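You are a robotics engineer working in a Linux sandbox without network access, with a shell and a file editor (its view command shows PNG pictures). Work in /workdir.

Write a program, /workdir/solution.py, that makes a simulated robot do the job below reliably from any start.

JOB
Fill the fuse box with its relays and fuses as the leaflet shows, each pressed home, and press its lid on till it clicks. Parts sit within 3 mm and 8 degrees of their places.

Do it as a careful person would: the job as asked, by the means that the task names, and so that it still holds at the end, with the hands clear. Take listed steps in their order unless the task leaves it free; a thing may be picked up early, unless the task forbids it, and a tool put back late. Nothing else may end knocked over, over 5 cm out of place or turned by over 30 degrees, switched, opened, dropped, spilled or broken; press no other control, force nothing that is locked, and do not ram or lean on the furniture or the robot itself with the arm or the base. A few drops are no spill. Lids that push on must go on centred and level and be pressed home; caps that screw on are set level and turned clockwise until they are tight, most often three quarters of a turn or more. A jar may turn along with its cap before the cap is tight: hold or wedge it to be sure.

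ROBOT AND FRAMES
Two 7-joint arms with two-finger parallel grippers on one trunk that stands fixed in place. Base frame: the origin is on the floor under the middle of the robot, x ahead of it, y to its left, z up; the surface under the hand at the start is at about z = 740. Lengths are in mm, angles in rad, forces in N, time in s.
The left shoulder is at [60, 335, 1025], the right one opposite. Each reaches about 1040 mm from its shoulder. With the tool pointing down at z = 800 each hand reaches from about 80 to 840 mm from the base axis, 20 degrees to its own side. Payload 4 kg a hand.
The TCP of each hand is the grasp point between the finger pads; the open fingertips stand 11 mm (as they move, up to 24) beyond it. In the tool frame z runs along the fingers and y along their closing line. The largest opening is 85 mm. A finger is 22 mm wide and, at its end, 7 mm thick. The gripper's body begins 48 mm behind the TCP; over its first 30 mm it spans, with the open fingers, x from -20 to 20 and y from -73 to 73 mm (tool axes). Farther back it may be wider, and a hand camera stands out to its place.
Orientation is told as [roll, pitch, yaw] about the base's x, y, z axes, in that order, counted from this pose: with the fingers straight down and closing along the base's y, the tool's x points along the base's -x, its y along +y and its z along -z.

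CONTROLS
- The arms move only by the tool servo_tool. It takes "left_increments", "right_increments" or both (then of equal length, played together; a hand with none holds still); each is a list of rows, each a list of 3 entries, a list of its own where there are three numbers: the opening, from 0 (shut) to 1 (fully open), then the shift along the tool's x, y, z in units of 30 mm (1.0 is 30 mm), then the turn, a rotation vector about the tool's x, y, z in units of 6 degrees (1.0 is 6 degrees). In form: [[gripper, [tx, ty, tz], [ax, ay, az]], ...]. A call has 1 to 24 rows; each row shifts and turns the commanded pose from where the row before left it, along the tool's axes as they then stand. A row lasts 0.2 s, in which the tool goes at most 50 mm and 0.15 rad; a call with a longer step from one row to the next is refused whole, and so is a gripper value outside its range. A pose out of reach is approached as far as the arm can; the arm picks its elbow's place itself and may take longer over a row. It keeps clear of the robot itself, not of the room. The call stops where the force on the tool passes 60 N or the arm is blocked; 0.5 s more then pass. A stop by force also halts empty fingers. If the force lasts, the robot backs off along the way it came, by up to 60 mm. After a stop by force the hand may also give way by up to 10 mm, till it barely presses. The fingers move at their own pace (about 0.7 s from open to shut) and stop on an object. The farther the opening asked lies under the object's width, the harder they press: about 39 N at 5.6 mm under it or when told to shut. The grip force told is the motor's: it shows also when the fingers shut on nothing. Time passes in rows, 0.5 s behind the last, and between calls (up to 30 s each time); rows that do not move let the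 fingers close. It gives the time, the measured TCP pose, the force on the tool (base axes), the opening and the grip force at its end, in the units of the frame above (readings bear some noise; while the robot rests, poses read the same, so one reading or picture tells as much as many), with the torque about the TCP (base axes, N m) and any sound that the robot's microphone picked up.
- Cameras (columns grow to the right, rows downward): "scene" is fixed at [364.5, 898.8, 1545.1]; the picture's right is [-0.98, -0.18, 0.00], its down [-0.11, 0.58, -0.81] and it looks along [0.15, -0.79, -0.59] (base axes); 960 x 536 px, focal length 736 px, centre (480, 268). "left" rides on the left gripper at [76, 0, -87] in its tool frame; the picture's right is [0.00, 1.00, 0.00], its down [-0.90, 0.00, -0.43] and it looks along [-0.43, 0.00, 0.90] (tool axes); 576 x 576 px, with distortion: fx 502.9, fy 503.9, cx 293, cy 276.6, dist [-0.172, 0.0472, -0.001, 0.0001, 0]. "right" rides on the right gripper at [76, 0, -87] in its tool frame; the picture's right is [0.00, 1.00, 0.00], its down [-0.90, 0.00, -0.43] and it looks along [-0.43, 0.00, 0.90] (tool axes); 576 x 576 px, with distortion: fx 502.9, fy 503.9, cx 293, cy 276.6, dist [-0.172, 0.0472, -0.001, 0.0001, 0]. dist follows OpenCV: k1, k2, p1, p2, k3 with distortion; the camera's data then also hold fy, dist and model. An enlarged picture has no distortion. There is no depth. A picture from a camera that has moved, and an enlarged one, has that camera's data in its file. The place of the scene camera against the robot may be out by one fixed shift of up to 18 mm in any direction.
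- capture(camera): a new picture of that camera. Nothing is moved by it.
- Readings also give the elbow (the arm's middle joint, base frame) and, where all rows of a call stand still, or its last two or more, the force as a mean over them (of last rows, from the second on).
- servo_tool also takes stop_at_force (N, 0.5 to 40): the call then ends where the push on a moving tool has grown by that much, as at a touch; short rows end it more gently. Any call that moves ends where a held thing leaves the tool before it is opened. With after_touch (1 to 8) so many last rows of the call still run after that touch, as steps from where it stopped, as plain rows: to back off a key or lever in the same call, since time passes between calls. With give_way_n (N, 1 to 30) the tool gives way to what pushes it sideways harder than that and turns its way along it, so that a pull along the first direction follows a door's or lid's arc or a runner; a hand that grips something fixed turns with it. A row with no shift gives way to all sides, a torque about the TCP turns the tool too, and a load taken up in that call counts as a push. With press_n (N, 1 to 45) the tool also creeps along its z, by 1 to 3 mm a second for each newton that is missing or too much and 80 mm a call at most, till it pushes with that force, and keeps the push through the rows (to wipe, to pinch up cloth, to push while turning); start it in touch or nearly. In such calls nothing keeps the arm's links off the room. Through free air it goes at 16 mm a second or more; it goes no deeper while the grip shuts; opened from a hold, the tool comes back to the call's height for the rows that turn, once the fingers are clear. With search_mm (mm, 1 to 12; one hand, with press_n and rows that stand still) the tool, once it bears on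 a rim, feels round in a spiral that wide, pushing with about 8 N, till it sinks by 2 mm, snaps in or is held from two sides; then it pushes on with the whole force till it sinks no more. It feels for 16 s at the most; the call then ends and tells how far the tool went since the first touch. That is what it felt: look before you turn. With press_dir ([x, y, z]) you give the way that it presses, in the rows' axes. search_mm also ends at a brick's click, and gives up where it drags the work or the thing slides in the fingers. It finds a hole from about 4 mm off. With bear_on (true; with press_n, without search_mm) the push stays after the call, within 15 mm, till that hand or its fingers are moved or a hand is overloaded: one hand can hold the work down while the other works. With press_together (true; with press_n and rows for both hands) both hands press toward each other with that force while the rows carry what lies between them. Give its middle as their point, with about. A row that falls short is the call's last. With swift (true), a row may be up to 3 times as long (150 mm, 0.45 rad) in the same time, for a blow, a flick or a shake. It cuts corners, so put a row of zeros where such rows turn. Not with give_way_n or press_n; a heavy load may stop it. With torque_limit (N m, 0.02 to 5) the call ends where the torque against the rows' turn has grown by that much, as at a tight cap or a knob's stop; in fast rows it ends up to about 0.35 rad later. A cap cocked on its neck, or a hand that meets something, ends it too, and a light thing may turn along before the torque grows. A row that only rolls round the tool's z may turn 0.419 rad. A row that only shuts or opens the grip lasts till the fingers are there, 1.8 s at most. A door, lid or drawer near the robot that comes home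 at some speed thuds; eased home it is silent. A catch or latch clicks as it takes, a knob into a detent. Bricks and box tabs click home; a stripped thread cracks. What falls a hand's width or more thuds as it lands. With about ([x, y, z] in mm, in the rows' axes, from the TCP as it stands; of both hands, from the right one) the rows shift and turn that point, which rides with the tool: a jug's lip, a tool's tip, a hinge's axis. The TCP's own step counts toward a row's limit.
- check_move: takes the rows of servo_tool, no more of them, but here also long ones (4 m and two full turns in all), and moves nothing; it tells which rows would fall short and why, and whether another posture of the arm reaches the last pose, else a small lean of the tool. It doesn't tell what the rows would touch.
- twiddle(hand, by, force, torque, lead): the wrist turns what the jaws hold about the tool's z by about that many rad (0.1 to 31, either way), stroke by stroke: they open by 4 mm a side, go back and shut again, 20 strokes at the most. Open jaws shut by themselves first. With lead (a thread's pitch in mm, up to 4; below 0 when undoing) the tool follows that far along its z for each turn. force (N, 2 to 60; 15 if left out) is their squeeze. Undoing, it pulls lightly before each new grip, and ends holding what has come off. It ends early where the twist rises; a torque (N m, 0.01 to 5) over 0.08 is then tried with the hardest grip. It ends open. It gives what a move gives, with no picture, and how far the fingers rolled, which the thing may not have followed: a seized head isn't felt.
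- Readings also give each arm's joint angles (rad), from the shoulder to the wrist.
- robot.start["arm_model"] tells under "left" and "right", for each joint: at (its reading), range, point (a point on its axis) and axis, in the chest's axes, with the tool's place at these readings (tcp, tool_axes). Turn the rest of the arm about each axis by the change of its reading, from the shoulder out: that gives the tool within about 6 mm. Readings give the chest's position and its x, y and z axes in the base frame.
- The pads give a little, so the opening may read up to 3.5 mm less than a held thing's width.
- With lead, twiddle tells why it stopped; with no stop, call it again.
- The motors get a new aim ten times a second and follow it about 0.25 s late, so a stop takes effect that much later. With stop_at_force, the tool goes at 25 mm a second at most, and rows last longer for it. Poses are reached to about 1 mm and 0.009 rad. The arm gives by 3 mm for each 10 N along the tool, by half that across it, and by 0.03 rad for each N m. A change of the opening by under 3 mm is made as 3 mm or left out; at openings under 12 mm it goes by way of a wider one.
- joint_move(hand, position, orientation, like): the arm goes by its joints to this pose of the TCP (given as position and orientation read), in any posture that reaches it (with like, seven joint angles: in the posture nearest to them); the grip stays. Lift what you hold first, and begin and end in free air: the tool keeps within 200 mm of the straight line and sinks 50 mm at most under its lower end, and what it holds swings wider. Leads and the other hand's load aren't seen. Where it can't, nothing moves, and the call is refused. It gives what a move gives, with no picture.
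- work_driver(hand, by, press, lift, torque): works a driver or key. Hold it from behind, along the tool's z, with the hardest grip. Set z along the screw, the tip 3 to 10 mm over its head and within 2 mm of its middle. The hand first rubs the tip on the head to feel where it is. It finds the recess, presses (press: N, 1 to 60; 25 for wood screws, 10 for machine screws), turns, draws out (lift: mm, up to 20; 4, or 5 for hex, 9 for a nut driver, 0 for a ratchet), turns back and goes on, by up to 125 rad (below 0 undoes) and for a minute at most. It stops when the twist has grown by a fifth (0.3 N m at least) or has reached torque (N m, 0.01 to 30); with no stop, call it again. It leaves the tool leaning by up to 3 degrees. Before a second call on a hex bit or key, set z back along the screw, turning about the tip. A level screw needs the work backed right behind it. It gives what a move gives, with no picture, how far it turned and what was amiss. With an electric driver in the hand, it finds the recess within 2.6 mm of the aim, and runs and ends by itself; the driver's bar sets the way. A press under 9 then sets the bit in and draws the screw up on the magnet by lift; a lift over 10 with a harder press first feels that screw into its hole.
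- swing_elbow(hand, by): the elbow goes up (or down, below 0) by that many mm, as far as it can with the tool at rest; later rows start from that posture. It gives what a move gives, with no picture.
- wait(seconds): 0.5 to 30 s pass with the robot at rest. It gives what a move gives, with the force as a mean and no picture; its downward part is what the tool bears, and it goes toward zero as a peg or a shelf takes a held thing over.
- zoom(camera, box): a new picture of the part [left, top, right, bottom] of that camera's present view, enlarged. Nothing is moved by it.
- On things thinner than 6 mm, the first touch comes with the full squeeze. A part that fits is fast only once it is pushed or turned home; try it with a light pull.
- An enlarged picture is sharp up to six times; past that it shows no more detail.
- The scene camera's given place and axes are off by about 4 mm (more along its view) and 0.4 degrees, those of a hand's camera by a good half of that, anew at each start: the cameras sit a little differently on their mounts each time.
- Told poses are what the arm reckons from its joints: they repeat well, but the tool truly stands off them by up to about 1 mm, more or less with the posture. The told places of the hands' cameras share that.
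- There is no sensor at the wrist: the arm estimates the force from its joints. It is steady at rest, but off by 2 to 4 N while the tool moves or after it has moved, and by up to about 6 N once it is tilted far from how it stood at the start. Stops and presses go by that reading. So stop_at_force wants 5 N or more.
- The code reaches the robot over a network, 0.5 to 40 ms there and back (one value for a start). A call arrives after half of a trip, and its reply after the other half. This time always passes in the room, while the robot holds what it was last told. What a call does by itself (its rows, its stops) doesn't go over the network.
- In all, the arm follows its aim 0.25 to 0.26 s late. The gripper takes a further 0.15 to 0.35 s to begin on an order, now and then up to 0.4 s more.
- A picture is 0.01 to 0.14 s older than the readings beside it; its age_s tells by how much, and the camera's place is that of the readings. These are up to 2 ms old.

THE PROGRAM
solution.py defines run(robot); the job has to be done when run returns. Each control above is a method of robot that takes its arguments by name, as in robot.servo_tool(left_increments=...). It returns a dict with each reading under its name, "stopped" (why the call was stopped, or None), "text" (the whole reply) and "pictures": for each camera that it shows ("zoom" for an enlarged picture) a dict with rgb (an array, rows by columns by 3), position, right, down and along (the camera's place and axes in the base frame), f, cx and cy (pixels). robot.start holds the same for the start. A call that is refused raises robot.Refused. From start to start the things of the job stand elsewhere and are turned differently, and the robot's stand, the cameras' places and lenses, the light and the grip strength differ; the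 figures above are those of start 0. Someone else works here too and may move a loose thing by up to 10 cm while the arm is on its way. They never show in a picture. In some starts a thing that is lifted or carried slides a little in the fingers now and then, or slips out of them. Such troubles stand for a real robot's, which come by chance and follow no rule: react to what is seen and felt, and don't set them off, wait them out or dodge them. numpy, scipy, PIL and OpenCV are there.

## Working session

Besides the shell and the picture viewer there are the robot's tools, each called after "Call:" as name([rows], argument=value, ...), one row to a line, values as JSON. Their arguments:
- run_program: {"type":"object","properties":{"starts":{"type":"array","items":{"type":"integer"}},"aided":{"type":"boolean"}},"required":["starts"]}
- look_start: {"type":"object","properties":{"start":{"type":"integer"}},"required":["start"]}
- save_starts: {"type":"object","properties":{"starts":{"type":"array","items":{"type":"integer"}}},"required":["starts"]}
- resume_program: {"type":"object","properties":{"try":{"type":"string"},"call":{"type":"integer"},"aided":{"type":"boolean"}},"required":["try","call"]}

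Start 0 reads:
time: 0.0
left_position: [523.1, 147.0, 1015.8]
left_orientation: [0.0, 0.0, 0.0]
left_ft_force: [0.0, 0.0, 0.0]
left_torque: [0.0, 0.0, 0.0]
left_width: 85.2
left_grip_force: 0.0
left_joint angles: [-0.01, 0.564, -0.674, 1.314, 0.346, 1.381, 2.491]
left_elbow: [280.9, 338.9, 1382.9]
right_position: [471.4, -270.5, 1007.6]
right_orientation: [0.0, 0.0, 0.0]
right_ft_force: [0.0, 0.0, 0.0]
right_torque: [0.0, 0.0, 0.0]
right_width: 85.2
right_grip_force: 0.0
right_joint angles: [-0.668, 0.698, -1.431, 1.613, 0.696, 1.449, 2.32]
right_elbow: [262.1, -503.0, 1351.1]
chest position: [0.1, 0.1, 1024.7]
chest axes: [[1.0, 0.0004, 0.0], [-0.0004, 1.0, 0.0], [0.0, 0.0, 1.0]]
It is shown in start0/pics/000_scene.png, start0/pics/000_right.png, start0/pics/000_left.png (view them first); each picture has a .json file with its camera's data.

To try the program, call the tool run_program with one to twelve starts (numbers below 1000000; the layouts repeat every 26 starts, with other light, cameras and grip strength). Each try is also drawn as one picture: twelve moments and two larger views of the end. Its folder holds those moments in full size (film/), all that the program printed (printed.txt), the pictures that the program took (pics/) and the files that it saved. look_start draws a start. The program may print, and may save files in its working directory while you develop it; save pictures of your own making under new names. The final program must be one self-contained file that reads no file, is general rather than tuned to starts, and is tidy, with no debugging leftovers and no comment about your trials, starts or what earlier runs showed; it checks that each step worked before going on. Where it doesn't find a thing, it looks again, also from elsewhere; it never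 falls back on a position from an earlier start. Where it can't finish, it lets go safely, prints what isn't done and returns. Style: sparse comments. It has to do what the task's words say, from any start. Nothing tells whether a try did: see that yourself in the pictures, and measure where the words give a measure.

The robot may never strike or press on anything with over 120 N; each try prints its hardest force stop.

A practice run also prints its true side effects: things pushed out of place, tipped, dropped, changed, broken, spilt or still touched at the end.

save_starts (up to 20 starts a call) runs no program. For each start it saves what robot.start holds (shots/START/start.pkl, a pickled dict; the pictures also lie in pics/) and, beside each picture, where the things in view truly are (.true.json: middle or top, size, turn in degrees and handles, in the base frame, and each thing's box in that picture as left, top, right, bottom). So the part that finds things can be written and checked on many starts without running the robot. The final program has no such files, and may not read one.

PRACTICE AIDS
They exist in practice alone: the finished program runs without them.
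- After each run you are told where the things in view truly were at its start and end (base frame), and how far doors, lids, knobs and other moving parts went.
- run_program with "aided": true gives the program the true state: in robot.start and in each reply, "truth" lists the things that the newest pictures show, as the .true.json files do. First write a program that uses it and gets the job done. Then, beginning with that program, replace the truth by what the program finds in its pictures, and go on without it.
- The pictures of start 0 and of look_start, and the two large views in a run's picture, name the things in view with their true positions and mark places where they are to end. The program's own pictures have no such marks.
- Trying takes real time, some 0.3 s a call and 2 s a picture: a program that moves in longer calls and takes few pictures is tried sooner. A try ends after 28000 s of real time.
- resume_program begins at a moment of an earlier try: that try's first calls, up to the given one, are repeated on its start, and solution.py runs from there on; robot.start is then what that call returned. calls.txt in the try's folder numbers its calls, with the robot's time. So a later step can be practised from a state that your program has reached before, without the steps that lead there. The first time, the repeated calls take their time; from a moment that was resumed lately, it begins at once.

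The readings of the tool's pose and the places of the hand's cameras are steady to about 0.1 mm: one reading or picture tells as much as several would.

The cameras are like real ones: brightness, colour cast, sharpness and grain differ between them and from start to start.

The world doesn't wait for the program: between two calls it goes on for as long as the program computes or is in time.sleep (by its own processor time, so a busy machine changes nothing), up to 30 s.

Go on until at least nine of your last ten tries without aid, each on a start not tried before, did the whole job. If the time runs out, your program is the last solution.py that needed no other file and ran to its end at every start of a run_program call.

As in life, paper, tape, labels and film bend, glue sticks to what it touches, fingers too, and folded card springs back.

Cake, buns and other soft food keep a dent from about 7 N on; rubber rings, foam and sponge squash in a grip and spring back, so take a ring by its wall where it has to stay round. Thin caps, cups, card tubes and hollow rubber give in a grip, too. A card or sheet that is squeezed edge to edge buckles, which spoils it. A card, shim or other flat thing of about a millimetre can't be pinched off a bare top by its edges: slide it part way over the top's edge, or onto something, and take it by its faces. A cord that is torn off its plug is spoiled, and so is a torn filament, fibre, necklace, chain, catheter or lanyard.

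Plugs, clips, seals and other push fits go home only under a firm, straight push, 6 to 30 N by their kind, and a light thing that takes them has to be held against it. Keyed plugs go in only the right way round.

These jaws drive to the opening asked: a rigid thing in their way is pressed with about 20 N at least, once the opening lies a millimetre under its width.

```bash
cd /workdir && ls -laR . | head -50 && cat start0/pics/*.json; nproc; free -g; python3 --version
```

```text
.:
total 16
drwxr-xr-x  4 agent agent 4096 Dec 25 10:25 .
drwxr-xr-x 22 root  root  4096 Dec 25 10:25 ..
drwxr-xr-x  2 agent agent 4096 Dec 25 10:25 pics
drwxr-xr-x  3 agent agent 4096 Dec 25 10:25 start0

./pics:
total 8
drwxr-xr-x 2 agent agent 4096 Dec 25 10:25 .
drwxr-xr-x 4 agent agent 4096 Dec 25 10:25 ..

./start0:
total 12
drwxr-xr-x 3 agent agent 4096 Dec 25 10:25 .
drwxr-xr-x 4 agent agent 4096 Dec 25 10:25 ..
drwxr-xr-x 2 agent agent 4096 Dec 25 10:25 pics

./start0/pics:
total 1528
drwxr-xr-x 2 agent agent   4096 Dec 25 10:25 .
drwxr-xr-x 3 agent agent   4096 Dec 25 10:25 ..
-rw-r--r-- 1 agent agent    270 Jan  1  1970 000_left.json
-rw-r--r-- 1 agent agent 400718 Jan  1  1970 000_left.png
-rw-r--r-- 1 agent agent    272 Jan  1  1970 000_right.json
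-rw-r--r-- 1 agent agent 383347 Jan  1  1970 000_right.png
-rw-r--r-- 1 agent agent    195 Jan  1  1970 000_scene.json
-rw-r--r-- 1 agent agent 757748 Jan  1  1970 000_scene.png
{"position": [446.6, 147.1, 1102.7], "right": [-0.0004, 1.0, -0.001], "down": [0.9028, 0.0007, 0.4301], "along": [0.4301, -0.0008, -0.9028], "f": 502.9, "cx": 293.0, "cy": 276.6, "fy": 503.9, "dist": [-0.172, 0.0472, -0.001, 0.0001, 0], "model": "radial", "age_s": 0.02}{"position": [395.4, -270.4, 1094.2], "right": [-0.0005, 1.0, -0.0002], "down": [0.9024, 0.0006, 0.4307], "along": [0.4307, 0.0001, -0.9024], "f": 502.9, "cx": 293.0, "cy": 276.6, "fy": 503.9, "dist": [-0.172, 0.0472, -0.001, 0.0001, 0], "model": "radial", "age_s": 0.036}{"position": [364.5, 898.8, 1545.1], "right": [-0.9828, -0.1847, 0.0], "down": [-0.109, 0.5801, -0.8072], "along": [0.1491, -0.7933, -0.5902], "f": 736.3, "cx": 480.0, "cy": 268.0, "age_s": 0.09}2
               total        used        free      shared  buff/cache   available
Mem:               3           0           3           0           0           3
Swap:              0           0           0
Python 3.13.15
```

View /workdir/start0/pics/000_scene.png

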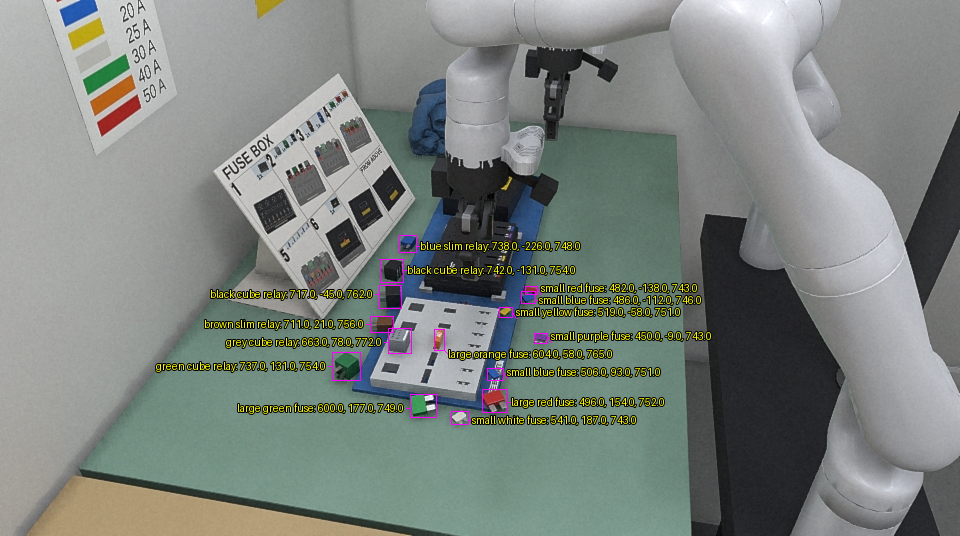

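View /workdir/start0/pics/000_right.png

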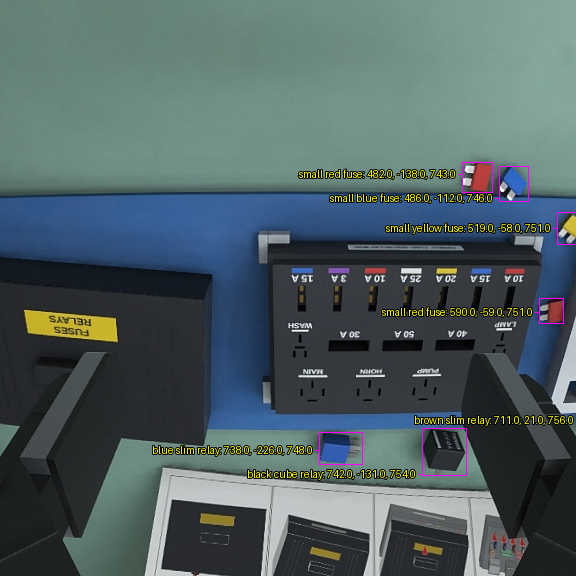

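View /workdir/start0/pics/000_left.png

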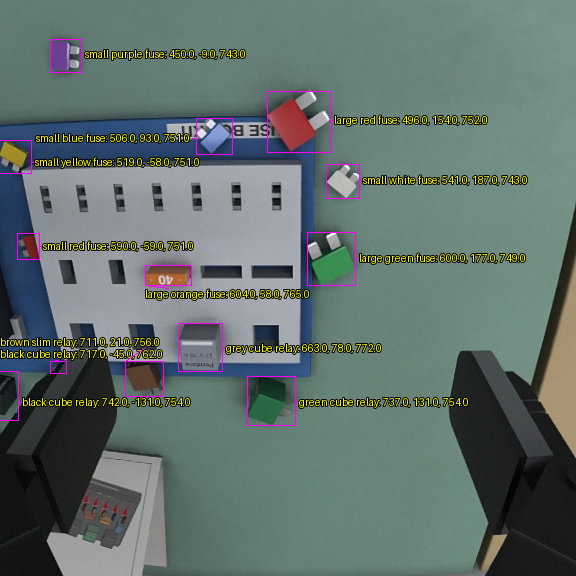

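Call:
save_starts(starts=[0,1,2,3,4,5,6,7,8,9,10,11,12,13,14,15,16,17,18,19])

```text
shots/0: start.pkl, pics/000_scene.true.json, pics/000_right.true.json, pics/000_left.true.json
shots/1: start.pkl, pics/000_scene.true.json, pics/000_right.true.json, pics/000_left.true.json
shots/2: start.pkl, pics/000_scene.true.json, pics/000_right.true.json, pics/000_left.true.json
shots/3: start.pkl, pics/000_scene.true.json, pics/000_right.true.json, pics/000_left.true.json
shots/4: start.pkl, pics/000_scene.true.json, pics/000_right.true.json, pics/000_left.true.json
shots/5: start.pkl, pics/000_scene.true.json, pics/000_right.true.json, pics/000_left.true.json
shots/6: start.pkl, pics/000_scene.true.json, pics/000_right.true.json, pics/000_left.true.json
shots/7: start.pkl, pics/000_scene.true.json, pics/000_right.true.json, pics/000_left.true.json
shots/8: start.pkl, pics/000_scene.true.json, pics/000_right.true.json, pics/000_left.true.json
shots/9: start.pkl, pics/000_scene.true.json, pics/000_right.true.json, pics/000_left.true.json
shots/10: start.pkl, pics/000_scene.true.json, pics/000_right.true.json, pics/000_left.true.json
shots/11: start.pkl, pics/000_scene.true.json, pics/000_right.true.json, pics/000_left.true.json
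shots/12: start.pkl, pics/000_scene.true.json, pics/000_right.true.json, pics/000_left.true.json
shots/13: start.pkl, pics/000_scene.true.json, pics/000_right.true.json, pics/000_left.true.json
shots/14: start.pkl, pics/000_scene.true.json, pics/000_right.true.json, pics/000_left.true.json
shots/15: start.pkl, pics/000_scene.true.json, pics/000_right.true.json, pics/000_left.true.json
shots/16: start.pkl, pics/000_scene.true.json, pics/000_right.true.json, pics/000_left.true.json
shots/17: start.pkl, pics/000_scene.true.json, pics/000_right.true.json, pics/000_left.true.json
shots/18: start.pkl, pics/000_scene.true.json, pics/000_right.true.json, pics/000_left.true.json
shots/19: start.pkl, pics/000_scene.true.json, pics/000_right.true.json, pics/000_left.true.json
```

Call:
look_start(start=1)

```text
time: 0.0
left_position: [450.5, 303.4, 1085.7]
left_orientation: [0.0, 0.0, 0.0]
left_ft_force: [0.0, 0.0, 0.0]
left_torque: [0.0, 0.0, 0.0]
left_width: 85.1
left_grip_force: 0.1
left_joint angles: [-0.342, 0.23, -0.52, 1.501, 0.113, 1.44, 2.96]
left_elbow: [145.1, 366.9, 1435.0]
right_position: [450.1, -98.1, 1092.5]
right_orientation: [0.0, -0.002, -0.002]
right_ft_force: [0.0, 0.0, 0.0]
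right_torque: [0.0, 0.0, 0.0]
right_width: 85.1
right_grip_force: 0.0
right_joint angles: [0.257, 0.372, -0.429, 1.283, 0.154, 1.517, 2.471]
right_elbow: [206.9, -297.9, 1418.0]
chest position: [0.1, -0.0, 1024.8]
chest axes: [[1.0, 0.0, 0.0], [0.0, 1.0, 0.0], [0.0, 0.0, 1.0]]
pictures: runs/002_start1/pics/000_scene.png, runs/002_start1/pics/000_right.png, runs/002_start1/pics/000_left.png
```

Call:
save_starts(starts=[20,21,22,23,24,25])

```text
shots/20: start.pkl, pics/000_scene.true.json, pics/000_right.true.json, pics/000_left.true.json
shots/21: start.pkl, pics/000_scene.true.json, pics/000_right.true.json, pics/000_left.true.json
shots/22: start.pkl, pics/000_scene.true.json, pics/000_right.true.json, pics/000_left.true.json
shots/23: start.pkl, pics/000_scene.true.json, pics/000_right.true.json, pics/000_left.true.json
shots/24: start.pkl, pics/000_scene.true.json, pics/000_right.true.json, pics/000_left.true.json
shots/25: start.pkl, pics/000_scene.true.json, pics/000_right.true.json, pics/000_left.true.json
```

```bash
cd /workdir && ls shots/0 shots/0/pics; cat shots/0/pics/000_scene.true.json; python3 -c "
import pickle
d=pickle.load(open('shots/0/start.pkl','rb'))
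for k,v in d.items():
    if k=='pictures':
        for c,p in v.items(): print(c,{a:(b if a!='rgb' else b.shape) for a,b in p.items()})
    else: print(k,repr(v))
"
```

```text
shots/0:
pics
start.pkl

shots/0/pics:
000_left.json
000_left.png
000_left.true.json
000_right.json
000_right.png
000_right.true.json
000_scene.json
000_scene.png
000_scene.true.json
{"time_s": 0.0, "things": [{"name": "black cube relay", "centre": [742.0, -131.0, 754.0], "size": [28.0, 28.0, 36.0], "yaw": 63.0, "tilt": 90, "foot_top_z": [740.0, 768.0], "box": [380, 259, 403, 282]}, {"name": "green cube relay", "centre": [737.0, 131.0, 754.0], "size": [28.0, 28.0, 36.0], "yaw": -18.0, "tilt": 90, "foot_top_z": [740.0, 768.0], "box": [332, 352, 360, 380]}, {"name": "black cube relay", "centre": [717.0, -45.0, 762.0], "size": [28.0, 28.0, 36.0], "yaw": 9.0, "tilt": 90, "foot_top_z": [748.0, 776.0], "box": [379, 285, 401, 308]}, {"name": "grey cube relay", "centre": [663.0, 78.0, 772.0], "size": [28.0, 28.0, 36.0], "yaw": -90.0, "tilt": 0, "foot_top_z": [754.0, 790.0], "box": [388, 328, 411, 353]}, {"name": "blue slim relay", "centre": [738.0, -226.0, 748.0], "size": [15.0, 23.0, 36.0], "yaw": 87.0, "tilt": 90, "foot_top_z": [740.0, 755.0], "box": [399, 235, 416, 252]}, {"name": "brown slim relay", "centre": [711.0, 21.0, 756.0], "size": [15.0, 23.0, 36.0], "yaw": 9.0, "tilt": 90, "foot_top_z": [748.0, 763.0], "box": [370, 316, 393, 332]}, {"name": "large orange fuse", "centre": [604.0, 58.0, 765.0], "size": [29.0, 9.0, 34.0], "yaw": -90.0, "tilt": 3, "foot_top_z": [748.0, 782.0], "box": [434, 329, 444, 350]}, {"name": "large red fuse", "centre": [496.0, 154.0, 752.0], "size": [29.0, 9.0, 34.0], "yaw": 34.0, "tilt": 90, "foot_top_z": [748.0, 757.0], "box": [482, 389, 507, 412]}, {"name": "large green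 fuse", "centre": [600.0, 177.0, 749.0], "size": [29.0, 9.0, 34.0], "yaw": 114.0, "tilt": 96, "foot_top_z": [740.0, 759.0], "box": [410, 394, 436, 417]}, {"name": "small red fuse", "centre": [590.0, -59.0, 751.0], "size": [5.0, 19.0, 19.0], "yaw": -79.0, "tilt": 90, "foot_top_z": [748.0, 753.0]}, {"name": "small blue fuse", "centre": [506.0, 93.0, 751.0], "size": [5.0, 19.0, 19.0], "yaw": -137.0, "tilt": 90, "foot_top_z": [748.0, 753.0], "box": [487, 368, 503, 380]}, {"name": "small yellow fuse", "centre": [519.0, -58.0, 751.0], "size": [5.0, 19.0, 19.0], "yaw": -31.0, "tilt": 90, "foot_top_z": [748.0, 753.0], "box": [499, 307, 512, 317]}, {"name": "small white fuse", "centre": [541.0, 187.0, 743.0], "size": [5.0, 19.0, 19.0], "yaw": 141.0, "tilt": 90, "foot_top_z": [740.0, 745.0], "box": [451, 411, 468, 424]}, {"name": "small red fuse", "centre": [482.0, -138.0, 743.0], "size": [5.0, 19.0, 19.0], "yaw": -96.0, "tilt": 90, "foot_top_z": [740.0, 745.0], "box": [525, 286, 537, 294]}, {"name": "small purple fuse", "centre": [450.0, -9.0, 743.0], "size": [5.0, 19.0, 19.0], "yaw": 81.0, "tilt": 90, "foot_top_z": [740.0, 745.0], "box": [534, 333, 547, 343]}, {"name": "small blue fuse", "centre": [486.0, -112.0, 746.0], "size": [5.0, 19.0, 19.0], "yaw": 140.0, "tilt": 115, "foot_top_z": [740.0, 752.0], "box": [521, 291, 535, 303]}]}stopped None
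text 'time: 0.0\nleft_position: [523.1, 147.0, 1015.8]\nleft_orientation: [0.0, 0.0, 0.0]\nleft_ft_force: [0.0, 0.0, 0.0]\nleft_torque: [0.0, 0.0, 0.0]\nleft_width: 85.2\nleft_grip_force: 0.0\nleft_joint angles: [-0.01, 0.564, -0.674, 1.314, 0.346, 1.381, 2.491]\nleft_elbow: [280.9, 338.9, 1382.9]\nright_position: [471.4, -270.5, 1007.6]\nright_orientation: [0.0, 0.0, 0.0]\nright_ft_force: [0.0, 0.0, 0.0]\nright_torque: [0.0, 0.0, 0.0]\nright_width: 85.2\nright_grip_force: 0.0\nright_joint angles: [-0.668, 0.698, -1.431, 1.613, 0.696, 1.449, 2.32]\nright_elbow: [262.1, -503.0, 1351.1]\nchest position: [0.1, 0.1, 1024.7]\nchest axes: [[1.0, 0.0004, 0.0], [-0.0004, 1.0, 0.0], [0.0, 0.0, 1.0]]'
time 0.0
left_position [523.1, 147.0, 1015.8]
left_orientation [0.0, 0.0, 0.0]
left_ft_force [0.0, 0.0, 0.0]
left_torque [0.0, 0.0, 0.0]
left_width 85.2
left_grip_force 0.0
left_joint angles [-0.01, 0.564, -0.674, 1.314, 0.346, 1.381, 2.491]
left_elbow [280.9, 338.9, 1382.9]
right_position [471.4, -270.5, 1007.6]
right_orientation [0.0, 0.0, 0.0]
right_ft_force [0.0, 0.0, 0.0]
right_torque [0.0, 0.0, 0.0]
right_width 85.2
right_grip_force 0.0
right_joint angles [-0.668, 0.698, -1.431, 1.613, 0.696, 1.449, 2.32]
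right_elbow [262.1, -503.0, 1351.1]
chest position [0.1, 0.1, 1024.7]
chest axes [[1.0, 0.0004, 0.0], [-0.0004, 1.0, 0.0], [0.0, 0.0, 1.0]]
scene {'position': array([ 364.5,  898.8, 1545.1]), 'right': array([-0.9828, -0.1847,  0.    ]), 'down': array([-0.109 ,  0.5801, -0.8072]), 'along': array([ 0.1491, -0.7933, -0.5902]), 'f': 736.3, 'cx': 480.0, 'cy': 268.0, 'age_s': 0.09, 'rgb': (536, 960, 3)}
right {'position': array([ 395.4, -270.4, 1094.2]), 'right': array([-5.e-04,  1.e+00, -2.e-04]), 'down': array([9.024e-01, 6.000e-04, 4.307e-01]), 'along': array([ 4.307e-01,  1.000e-04, -9.024e-01]), 'f': 502.9, 'cx': 293.0, 'cy': 276.6, 'fy': 503.9, 'dist': array([-1.72e-01,  4.72e-02, -1.00e-03,  1.00e-04,  0.00e+00]), 'model': 'radial', 'age_s': 0.036, 'rgb': (576, 576, 3)}
left {'position': array([ 446.6,  147.1, 1102.7]), 'right': array([-4.e-04,  1.e+00, -1.e-03]), 'down': array([9.028e-01, 7.000e-04, 4.301e-01]), 'along': array([ 4.301e-01, -8.000e-04, -9.028e-01]), 'f': 502.9, 'cx': 293.0, 'cy': 276.6, 'fy': 503.9, 'dist': array([-1.72e-01,  4.72e-02, -1.00e-03,  1.00e-04,  0.00e+00]), 'model': 'radial', 'age_s': 0.02, 'rgb': (576, 576, 3)}
arm_model {'left': {'at': [-0.01082, 0.56339, -0.67405, 1.31476, 0.34627, 1.38003, 2.49024], 'range': [[-3.05433, 3.05433], [-2.19911, 2.19911], [-3.05433, 3.05433], [0.03491, 2.53073], [-3.05433, 3.05433], [-2.04204, 2.04204], [-3.05433, 3.05433]], 'point': [[60.0, 330.0, -128.4], [59.9, 335.4, 0.0], [172.2, 343.0, 177.9], [281.2, 339.2, 357.9], [440.7, 210.0, 320.5], [523.3, 146.8, 300.4], [523.1, 146.7, 133.0]], 'axis': [[0.0, 0.0, -1.0], [-0.0108, 0.9999, 0.0], [0.534, 0.0058, 0.8455], [0.5192, 0.787, -0.3333], [0.7807, -0.5954, -0.1895], [0.6064, 0.7952, -0.0002], [-0.0001, -0.0001, -1.0]], 'slides': [False, False, False, False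, False, False, False], 'tcp': [523.1, 146.6, -9.1], 'tool_axes': [[-1.0, 0.0001, 0.0001], [0.0001, 1.0, -0.0001], [-0.0001, -0.0001, -1.0]]}, 'right': {'at': [-0.66846, 0.69866, -1.43082, 1.61181, 0.69691, 1.44845, 2.32024], 'range': [[-3.05433, 3.05433], [-2.19911, 2.19911], [-3.05433, 3.05433], [0.03491, 2.53073], [-3.05433, 3.05433], [-2.04204, 2.04204], [-3.05433, 3.05433]], 'point': [[60.0, -330.0, -128.4], [56.7, -334.2, 0.0], [158.9, -423.1, 161.1], [261.9, -503.3, 326.2], [399.6, -348.1, 305.1], [471.1, -271.0, 292.2], [471.1, -270.8, 124.8]], 'axis': [[0.0, 0.0, 1.0], [0.6198, 0.7848, 0.0], [-0.5048, 0.3986, -0.7657], [-0.5085, 0.5794, 0.6369], [-0.6762, -0.7267, 0.1211], [-0.7321, 0.6812, -0.0002], [-0.0008, -0.0005, 1.0]], 'slides': [False, False, False, False, False, False, False], 'tcp': [471.2, -270.7, -17.3], 'tool_axes': [[-1.0, 0.0001, -0.0008], [0.0001, 1.0, 0.0005], [0.0008, 0.0005, -1.0]]}}
```

View /workdir/runs/002_start1/pics/000_scene.png

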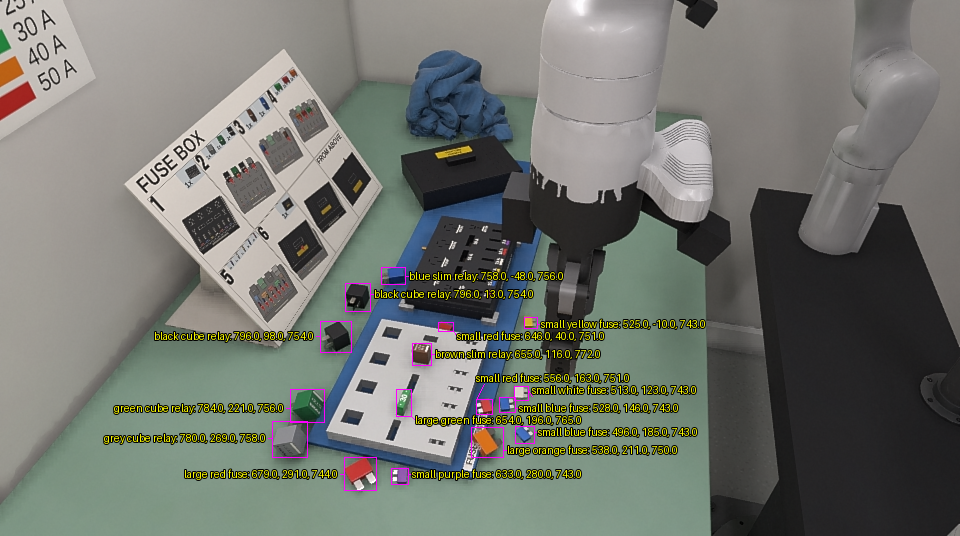

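```bash
cd /workdir && mkdir -p view && cat > tools_sheet.py <<'E'
import pickle, numpy as np, cv2
ims=[]
for s in range(26):
    d=pickle.load(open(f'shots/{s}/start.pkl','rb'))
    im=d['pictures']['scene']['rgb'][:,:,::-1].copy()
    cv2.putText(im,str(s),(10,520),0,1.5,(0,0,255),3)
    ims.append(cv2.resize(im,(640,357),interpolation=cv2.INTER_AREA))
ims+= [ims[0]*0]
for k in range(3):
    sub=ims[k*9:k*9+9]
    cv2.imwrite(f'view/sheet{k}.png',np.vstack([np.hstack(sub[i*3:i*3+3]) for i in range(3)]))
E
python3 tools_sheet.py
python3 - <<'E'
import json
for s in range(26):
    seen={}
    for c in ['scene','left','right']:
        for t in json.load(open(f'/workdir/shots/{s}/pics/000_{c}.true.json'))['things']:
            seen[(t['name'],tuple(t['centre']))]=t
    print('start',s,len(seen))
    if s<6:
      for k,t in seen.items():
        print('   ',t['name'],t['centre'],t['size'],t['yaw'],t.get('tilt'),t.get('foot_top_z'), {k:v for k,v in t.items() if k not in('name','centre','size','yaw','tilt','foot_top_z','box')})
E
```

```text
start 0 16
    black cube relay [742.0, -131.0, 754.0] [28.0, 28.0, 36.0] 63.0 90 [740.0, 768.0] {}
    green cube relay [737.0, 131.0, 754.0] [28.0, 28.0, 36.0] -18.0 90 [740.0, 768.0] {}
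    black cube relay [717.0, -45.0, 762.0] [28.0, 28.0, 36.0] 9.0 90 [748.0, 776.0] {}
    grey cube relay [663.0, 78.0, 772.0] [28.0, 28.0, 36.0] -90.0 0 [754.0, 790.0] {}
    blue slim relay [738.0, -226.0, 748.0] [15.0, 23.0, 36.0] 87.0 90 [740.0, 755.0] {}
    brown slim relay [711.0, 21.0, 756.0] [15.0, 23.0, 36.0] 9.0 90 [748.0, 763.0] {}
    large orange fuse [604.0, 58.0, 765.0] [29.0, 9.0, 34.0] -90.0 3 [748.0, 782.0] {}
    large red fuse [496.0, 154.0, 752.0] [29.0, 9.0, 34.0] 34.0 90 [748.0, 757.0] {}
    large green fuse [600.0, 177.0, 749.0] [29.0, 9.0, 34.0] 114.0 96 [740.0, 759.0] {}
    small red fuse [590.0, -59.0, 751.0] [5.0, 19.0, 19.0] -79.0 90 [748.0, 753.0] {}
    small blue fuse [506.0, 93.0, 751.0] [5.0, 19.0, 19.0] -137.0 90 [748.0, 753.0] {}
    small yellow fuse [519.0, -58.0, 751.0] [5.0, 19.0, 19.0] -31.0 90 [748.0, 753.0] {}
    small white fuse [541.0, 187.0, 743.0] [5.0, 19.0, 19.0] 141.0 90 [740.0, 745.0] {}
    small red fuse [482.0, -138.0, 743.0] [5.0, 19.0, 19.0] -96.0 90 [740.0, 745.0] {}
    small purple fuse [450.0, -9.0, 743.0] [5.0, 19.0, 19.0] 81.0 90 [740.0, 745.0] {}
    small blue fuse [486.0, -112.0, 746.0] [5.0, 19.0, 19.0] 140.0 115 [740.0, 752.0] {}
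start 1 16
    black cube relay [796.0, 13.0, 754.0] [28.0, 28.0, 36.0] 1.0 90 [740.0, 768.0] {}
    green cube relay [784.0, 221.0, 756.0] [28.0, 28.0, 36.0] 11.0 65 [735.0, 776.0] {}
    black cube relay [796.0, 98.0, 754.0] [28.0, 28.0, 36.0] -167.0 90 [740.0, 768.0] {}
    grey cube relay [780.0, 269.0, 758.0] [28.0, 28.0, 36.0] 13.0 90 [740.0, 775.0] {}
    blue slim relay [758.0, -48.0, 756.0] [15.0, 23.0, 36.0] 24.0 90 [748.0, 763.0] {}
    brown slim relay [655.0, 116.0, 772.0] [15.0, 23.0, 36.0] -90.0 0 [754.0, 790.0] {}
    large orange fuse [538.0, 211.0, 750.0] [29.0, 9.0, 34.0] 140.0 75 [736.0, 763.0] {}
    large red fuse [679.0, 291.0, 744.0] [29.0, 9.0, 34.0] 48.0 90 [740.0, 749.0] {}
    large green fuse [654.0, 196.0, 765.0] [29.0, 9.0, 34.0] -90.0 3 [748.0, 782.0] {}
    small red fuse [556.0, 163.0, 751.0] [5.0, 19.0, 19.0] 26.0 90 [748.0, 753.0] {}
    small blue fuse [496.0, 185.0, 743.0] [5.0, 19.0, 19.0] -130.0 90 [740.0, 745.0] {}
    small yellow fuse [525.0, -10.0, 743.0] [5.0, 19.0, 19.0] -166.0 90 [740.0, 745.0] {}
    small white fuse [513.0, 123.0, 743.0] [5.0, 19.0, 19.0] 34.0 90 [740.0, 745.0] {}
    small red fuse [646.0, 40.0, 751.0] [5.0, 19.0, 19.0] 79.0 90 [748.0, 753.0] {}
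    small purple fuse [633.0, 280.0, 743.0] [5.0, 19.0, 19.0] 163.0 90 [740.0, 745.0] {}
    small blue fuse [528.0, 146.0, 743.0] [5.0, 19.0, 19.0] -161.0 90 [740.0, 745.0] {}
start 2 16
    black cube relay [739.0, -122.0, 754.0] [28.0, 28.0, 36.0] 39.0 90 [740.0, 768.0] {}
    green cube relay [705.0, 192.0, 762.0] [28.0, 28.0, 36.0] 7.0 90 [748.0, 776.0] {}
    black cube relay [746.0, -9.0, 754.0] [28.0, 28.0, 36.0] -169.0 90 [740.0, 768.0] {}
    grey cube relay [711.0, 93.0, 762.0] [28.0, 28.0, 36.0] -8.0 90 [748.0, 776.0] {}
    blue slim relay [697.0, -6.0, 756.0] [15.0, 23.0, 36.0] 29.0 90 [748.0, 763.0] {}
    brown slim relay [631.0, -17.0, 756.0] [15.0, 23.0, 36.0] -176.0 90 [748.0, 763.0] {}
    large orange fuse [518.0, -14.0, 752.0] [29.0, 9.0, 34.0] 140.0 90 [748.0, 757.0] {}
    large red fuse [468.0, 265.0, 744.0] [29.0, 9.0, 34.0] 99.0 90 [740.0, 749.0] {}
    large green fuse [502.0, 75.0, 752.0] [29.0, 9.0, 34.0] 107.0 90 [748.0, 757.0] {}
    small red fuse [482.0, -34.0, 743.0] [5.0, 19.0, 19.0] -57.0 90 [740.0, 745.0] {}
    small blue fuse [459.0, 210.0, 743.0] [5.0, 19.0, 19.0] -33.0 90 [740.0, 745.0] {}
    small yellow fuse [457.0, 154.0, 743.0] [5.0, 19.0, 19.0] -107.0 90 [740.0, 745.0] {}
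    small white fuse [481.0, 115.0, 743.0] [5.0, 19.0, 19.0] 129.0 90 [740.0, 745.0] {}
    small red fuse [471.0, 29.0, 743.0] [5.0, 19.0, 19.0] -2.0 90 [740.0, 745.0] {}
    small purple fuse [588.0, 19.0, 768.0] [5.0, 19.0, 19.0] -77.0 1 [758.0, 777.0] {}
    small blue fuse [504.0, 163.0, 751.0] [5.0, 19.0, 19.0] -166.0 90 [748.0, 753.0] {}
start 3 16
    black cube relay [734.0, -151.0, 754.0] [28.0, 28.0, 36.0] -111.0 90 [740.0, 768.0] {}
    green cube relay [735.0, 111.0, 758.0] [28.0, 28.0, 36.0] 32.0 90 [740.0, 776.0] {}
    black cube relay [760.0, -95.0, 754.0] [28.0, 28.0, 36.0] 97.0 90 [740.0, 768.0] {}
    grey cube relay [663.0, 78.0, 772.0] [28.0, 28.0, 36.0] -90.0 0 [754.0, 790.0] {}
    blue slim relay [722.0, 14.0, 754.0] [15.0, 23.0, 36.0] 0.0 102 [740.0, 767.0] {}
    brown slim relay [710.0, -94.0, 756.0] [15.0, 23.0, 36.0] -19.0 90 [748.0, 763.0] {}
    large orange fuse [477.0, -87.0, 747.0] [29.0, 9.0, 34.0] 122.0 73 [736.0, 758.0] {}
    large red fuse [358.0, 94.0, 744.0] [29.0, 9.0, 34.0] 160.0 90 [740.0, 749.0] {}
    large green fuse [604.0, 96.0, 765.0] [29.0, 9.0, 34.0] -90.0 3 [748.0, 782.0] {}
    small red fuse [600.0, 190.0, 743.0] [5.0, 19.0, 19.0] 38.0 90 [740.0, 745.0] {}
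    small blue fuse [507.0, 145.0, 751.0] [5.0, 19.0, 19.0] 179.0 90 [748.0, 753.0] {}
    small yellow fuse [480.0, 76.0, 743.0] [5.0, 19.0, 19.0] -158.0 90 [740.0, 745.0] {}
    small white fuse [454.0, 80.0, 743.0] [5.0, 19.0, 19.0] 121.0 90 [740.0, 745.0] {}
    small red fuse [545.0, -70.0, 751.0] [5.0, 19.0, 19.0] -139.0 90 [748.0, 753.0] {}
    small purple fuse [480.0, 107.0, 743.0] [5.0, 19.0, 19.0] 75.0 90 [740.0, 745.0] {}
    small blue fuse [447.0, 8.0, 743.0] [5.0, 19.0, 19.0] -4.0 90 [740.0, 745.0] {}
start 4 16
    black cube relay [737.0, -45.0, 754.0] [28.0, 28.0, 36.0] 143.0 90 [740.0, 768.0] {}
    green cube relay [708.0, 46.0, 762.0] [28.0, 28.0, 36.0] -9.0 90 [748.0, 776.0] {}
    black cube relay [744.0, -128.0, 758.0] [28.0, 28.0, 36.0] 95.0 180 [740.0, 776.0] {}
    grey cube relay [667.0, 188.0, 756.0] [28.0, 28.0, 36.0] 101.0 70 [736.0, 775.0] {}
    blue slim relay [704.0, -22.0, 756.0] [15.0, 23.0, 36.0] 29.0 90 [748.0, 763.0] {}
    brown slim relay [645.0, -63.0, 756.0] [15.0, 23.0, 36.0] -173.0 90 [748.0, 763.0] {}
    large orange fuse [502.0, 145.0, 752.0] [29.0, 9.0, 34.0] -154.0 90 [748.0, 757.0] {}
    large red fuse [500.0, -13.0, 752.0] [29.0, 9.0, 34.0] 15.0 90 [748.0, 757.0] {}
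    large green fuse [446.0, -122.0, 744.0] [29.0, 9.0, 34.0] 128.0 90 [740.0, 749.0] {}
    small red fuse [603.0, 57.0, 757.0] [5.0, 19.0, 19.0] -3.0 3 [748.0, 767.0] {}
    small blue fuse [454.0, 127.0, 743.0] [5.0, 19.0, 19.0] -80.0 90 [740.0, 745.0] {}
    small yellow fuse [511.0, -56.0, 751.0] [5.0, 19.0, 19.0] -142.0 90 [748.0, 753.0] {}
    small white fuse [497.0, 88.0, 751.0] [5.0, 19.0, 19.0] 35.0 90 [748.0, 753.0] {}
    small red fuse [451.0, 31.0, 743.0] [5.0, 19.0, 19.0] -9.0 90 [740.0, 745.0] {}
    small purple fuse [486.0, 19.0, 749.0] [5.0, 19.0, 19.0] 174.0 180 [740.0, 759.0] {}
    small blue fuse [517.0, 183.0, 743.0] [5.0, 19.0, 19.0] 48.0 90 [740.0, 745.0] {}
start 5 16
    black cube relay [781.0, -154.0, 758.0] [28.0, 28.0, 36.0] -2.0 90 [740.0, 775.0] {}
    green cube relay [701.0, 206.0, 758.0] [28.0, 28.0, 36.0] 146.0 180 [740.0, 776.0] {}
    black cube relay [803.0, -57.0, 754.0] [28.0, 28.0, 36.0] 31.0 90 [740.0, 768.0] {}
    grey cube relay [754.0, 113.0, 762.0] [28.0, 28.0, 36.0] 12.0 90 [748.0, 776.0] {}
    blue slim relay [678.0, -65.0, 756.0] [15.0, 23.0, 36.0] -104.0 90 [748.0, 763.0] {}
    brown slim relay [655.0, 16.0, 772.0] [15.0, 23.0, 36.0] -90.0 0 [754.0, 790.0] {}
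    large orange fuse [437.0, 76.0, 744.0] [29.0, 9.0, 34.0] -89.0 90 [740.0, 749.0] {}
    large red fuse [552.0, 36.0, 752.0] [29.0, 9.0, 34.0] 3.0 90 [748.0, 757.0] {}
    large green fuse [583.0, -68.0, 752.0] [29.0, 9.0, 34.0] 102.0 90 [748.0, 757.0] {}
    small red fuse [499.0, -53.0, 743.0] [5.0, 19.0, 19.0] -1.0 90 [740.0, 745.0] {}
    small blue fuse [595.0, 181.0, 743.0] [5.0, 19.0, 19.0] 31.0 90 [740.0, 745.0] {}
    small yellow fuse [564.0, -9.0, 751.0] [5.0, 19.0, 19.0] -14.0 90 [748.0, 753.0] {}
    small white fuse [551.0, 155.0, 751.0] [5.0, 19.0, 19.0] 157.0 90 [748.0, 753.0] {}
    small red fuse [688.0, 177.0, 743.0] [5.0, 19.0, 19.0] -136.0 90 [740.0, 745.0] {}
    small purple fuse [620.0, 186.0, 743.0] [5.0, 19.0, 19.0] -152.0 90 [740.0, 745.0] {}
    small blue fuse [503.0, 23.0, 743.0] [5.0, 19.0, 19.0] 148.0 90 [740.0, 745.0] {}
start 6 16
start 7 16
start 8 16
start 9 16
start 10 16
start 11 16
start 12 16
start 13 16
start 14 16
start 15 16
start 16 16
start 17 16
start 18 16
start 19 16
start 20 16
start 21 16
start 22 16
start 23 16
start 24 16
start 25 16
```

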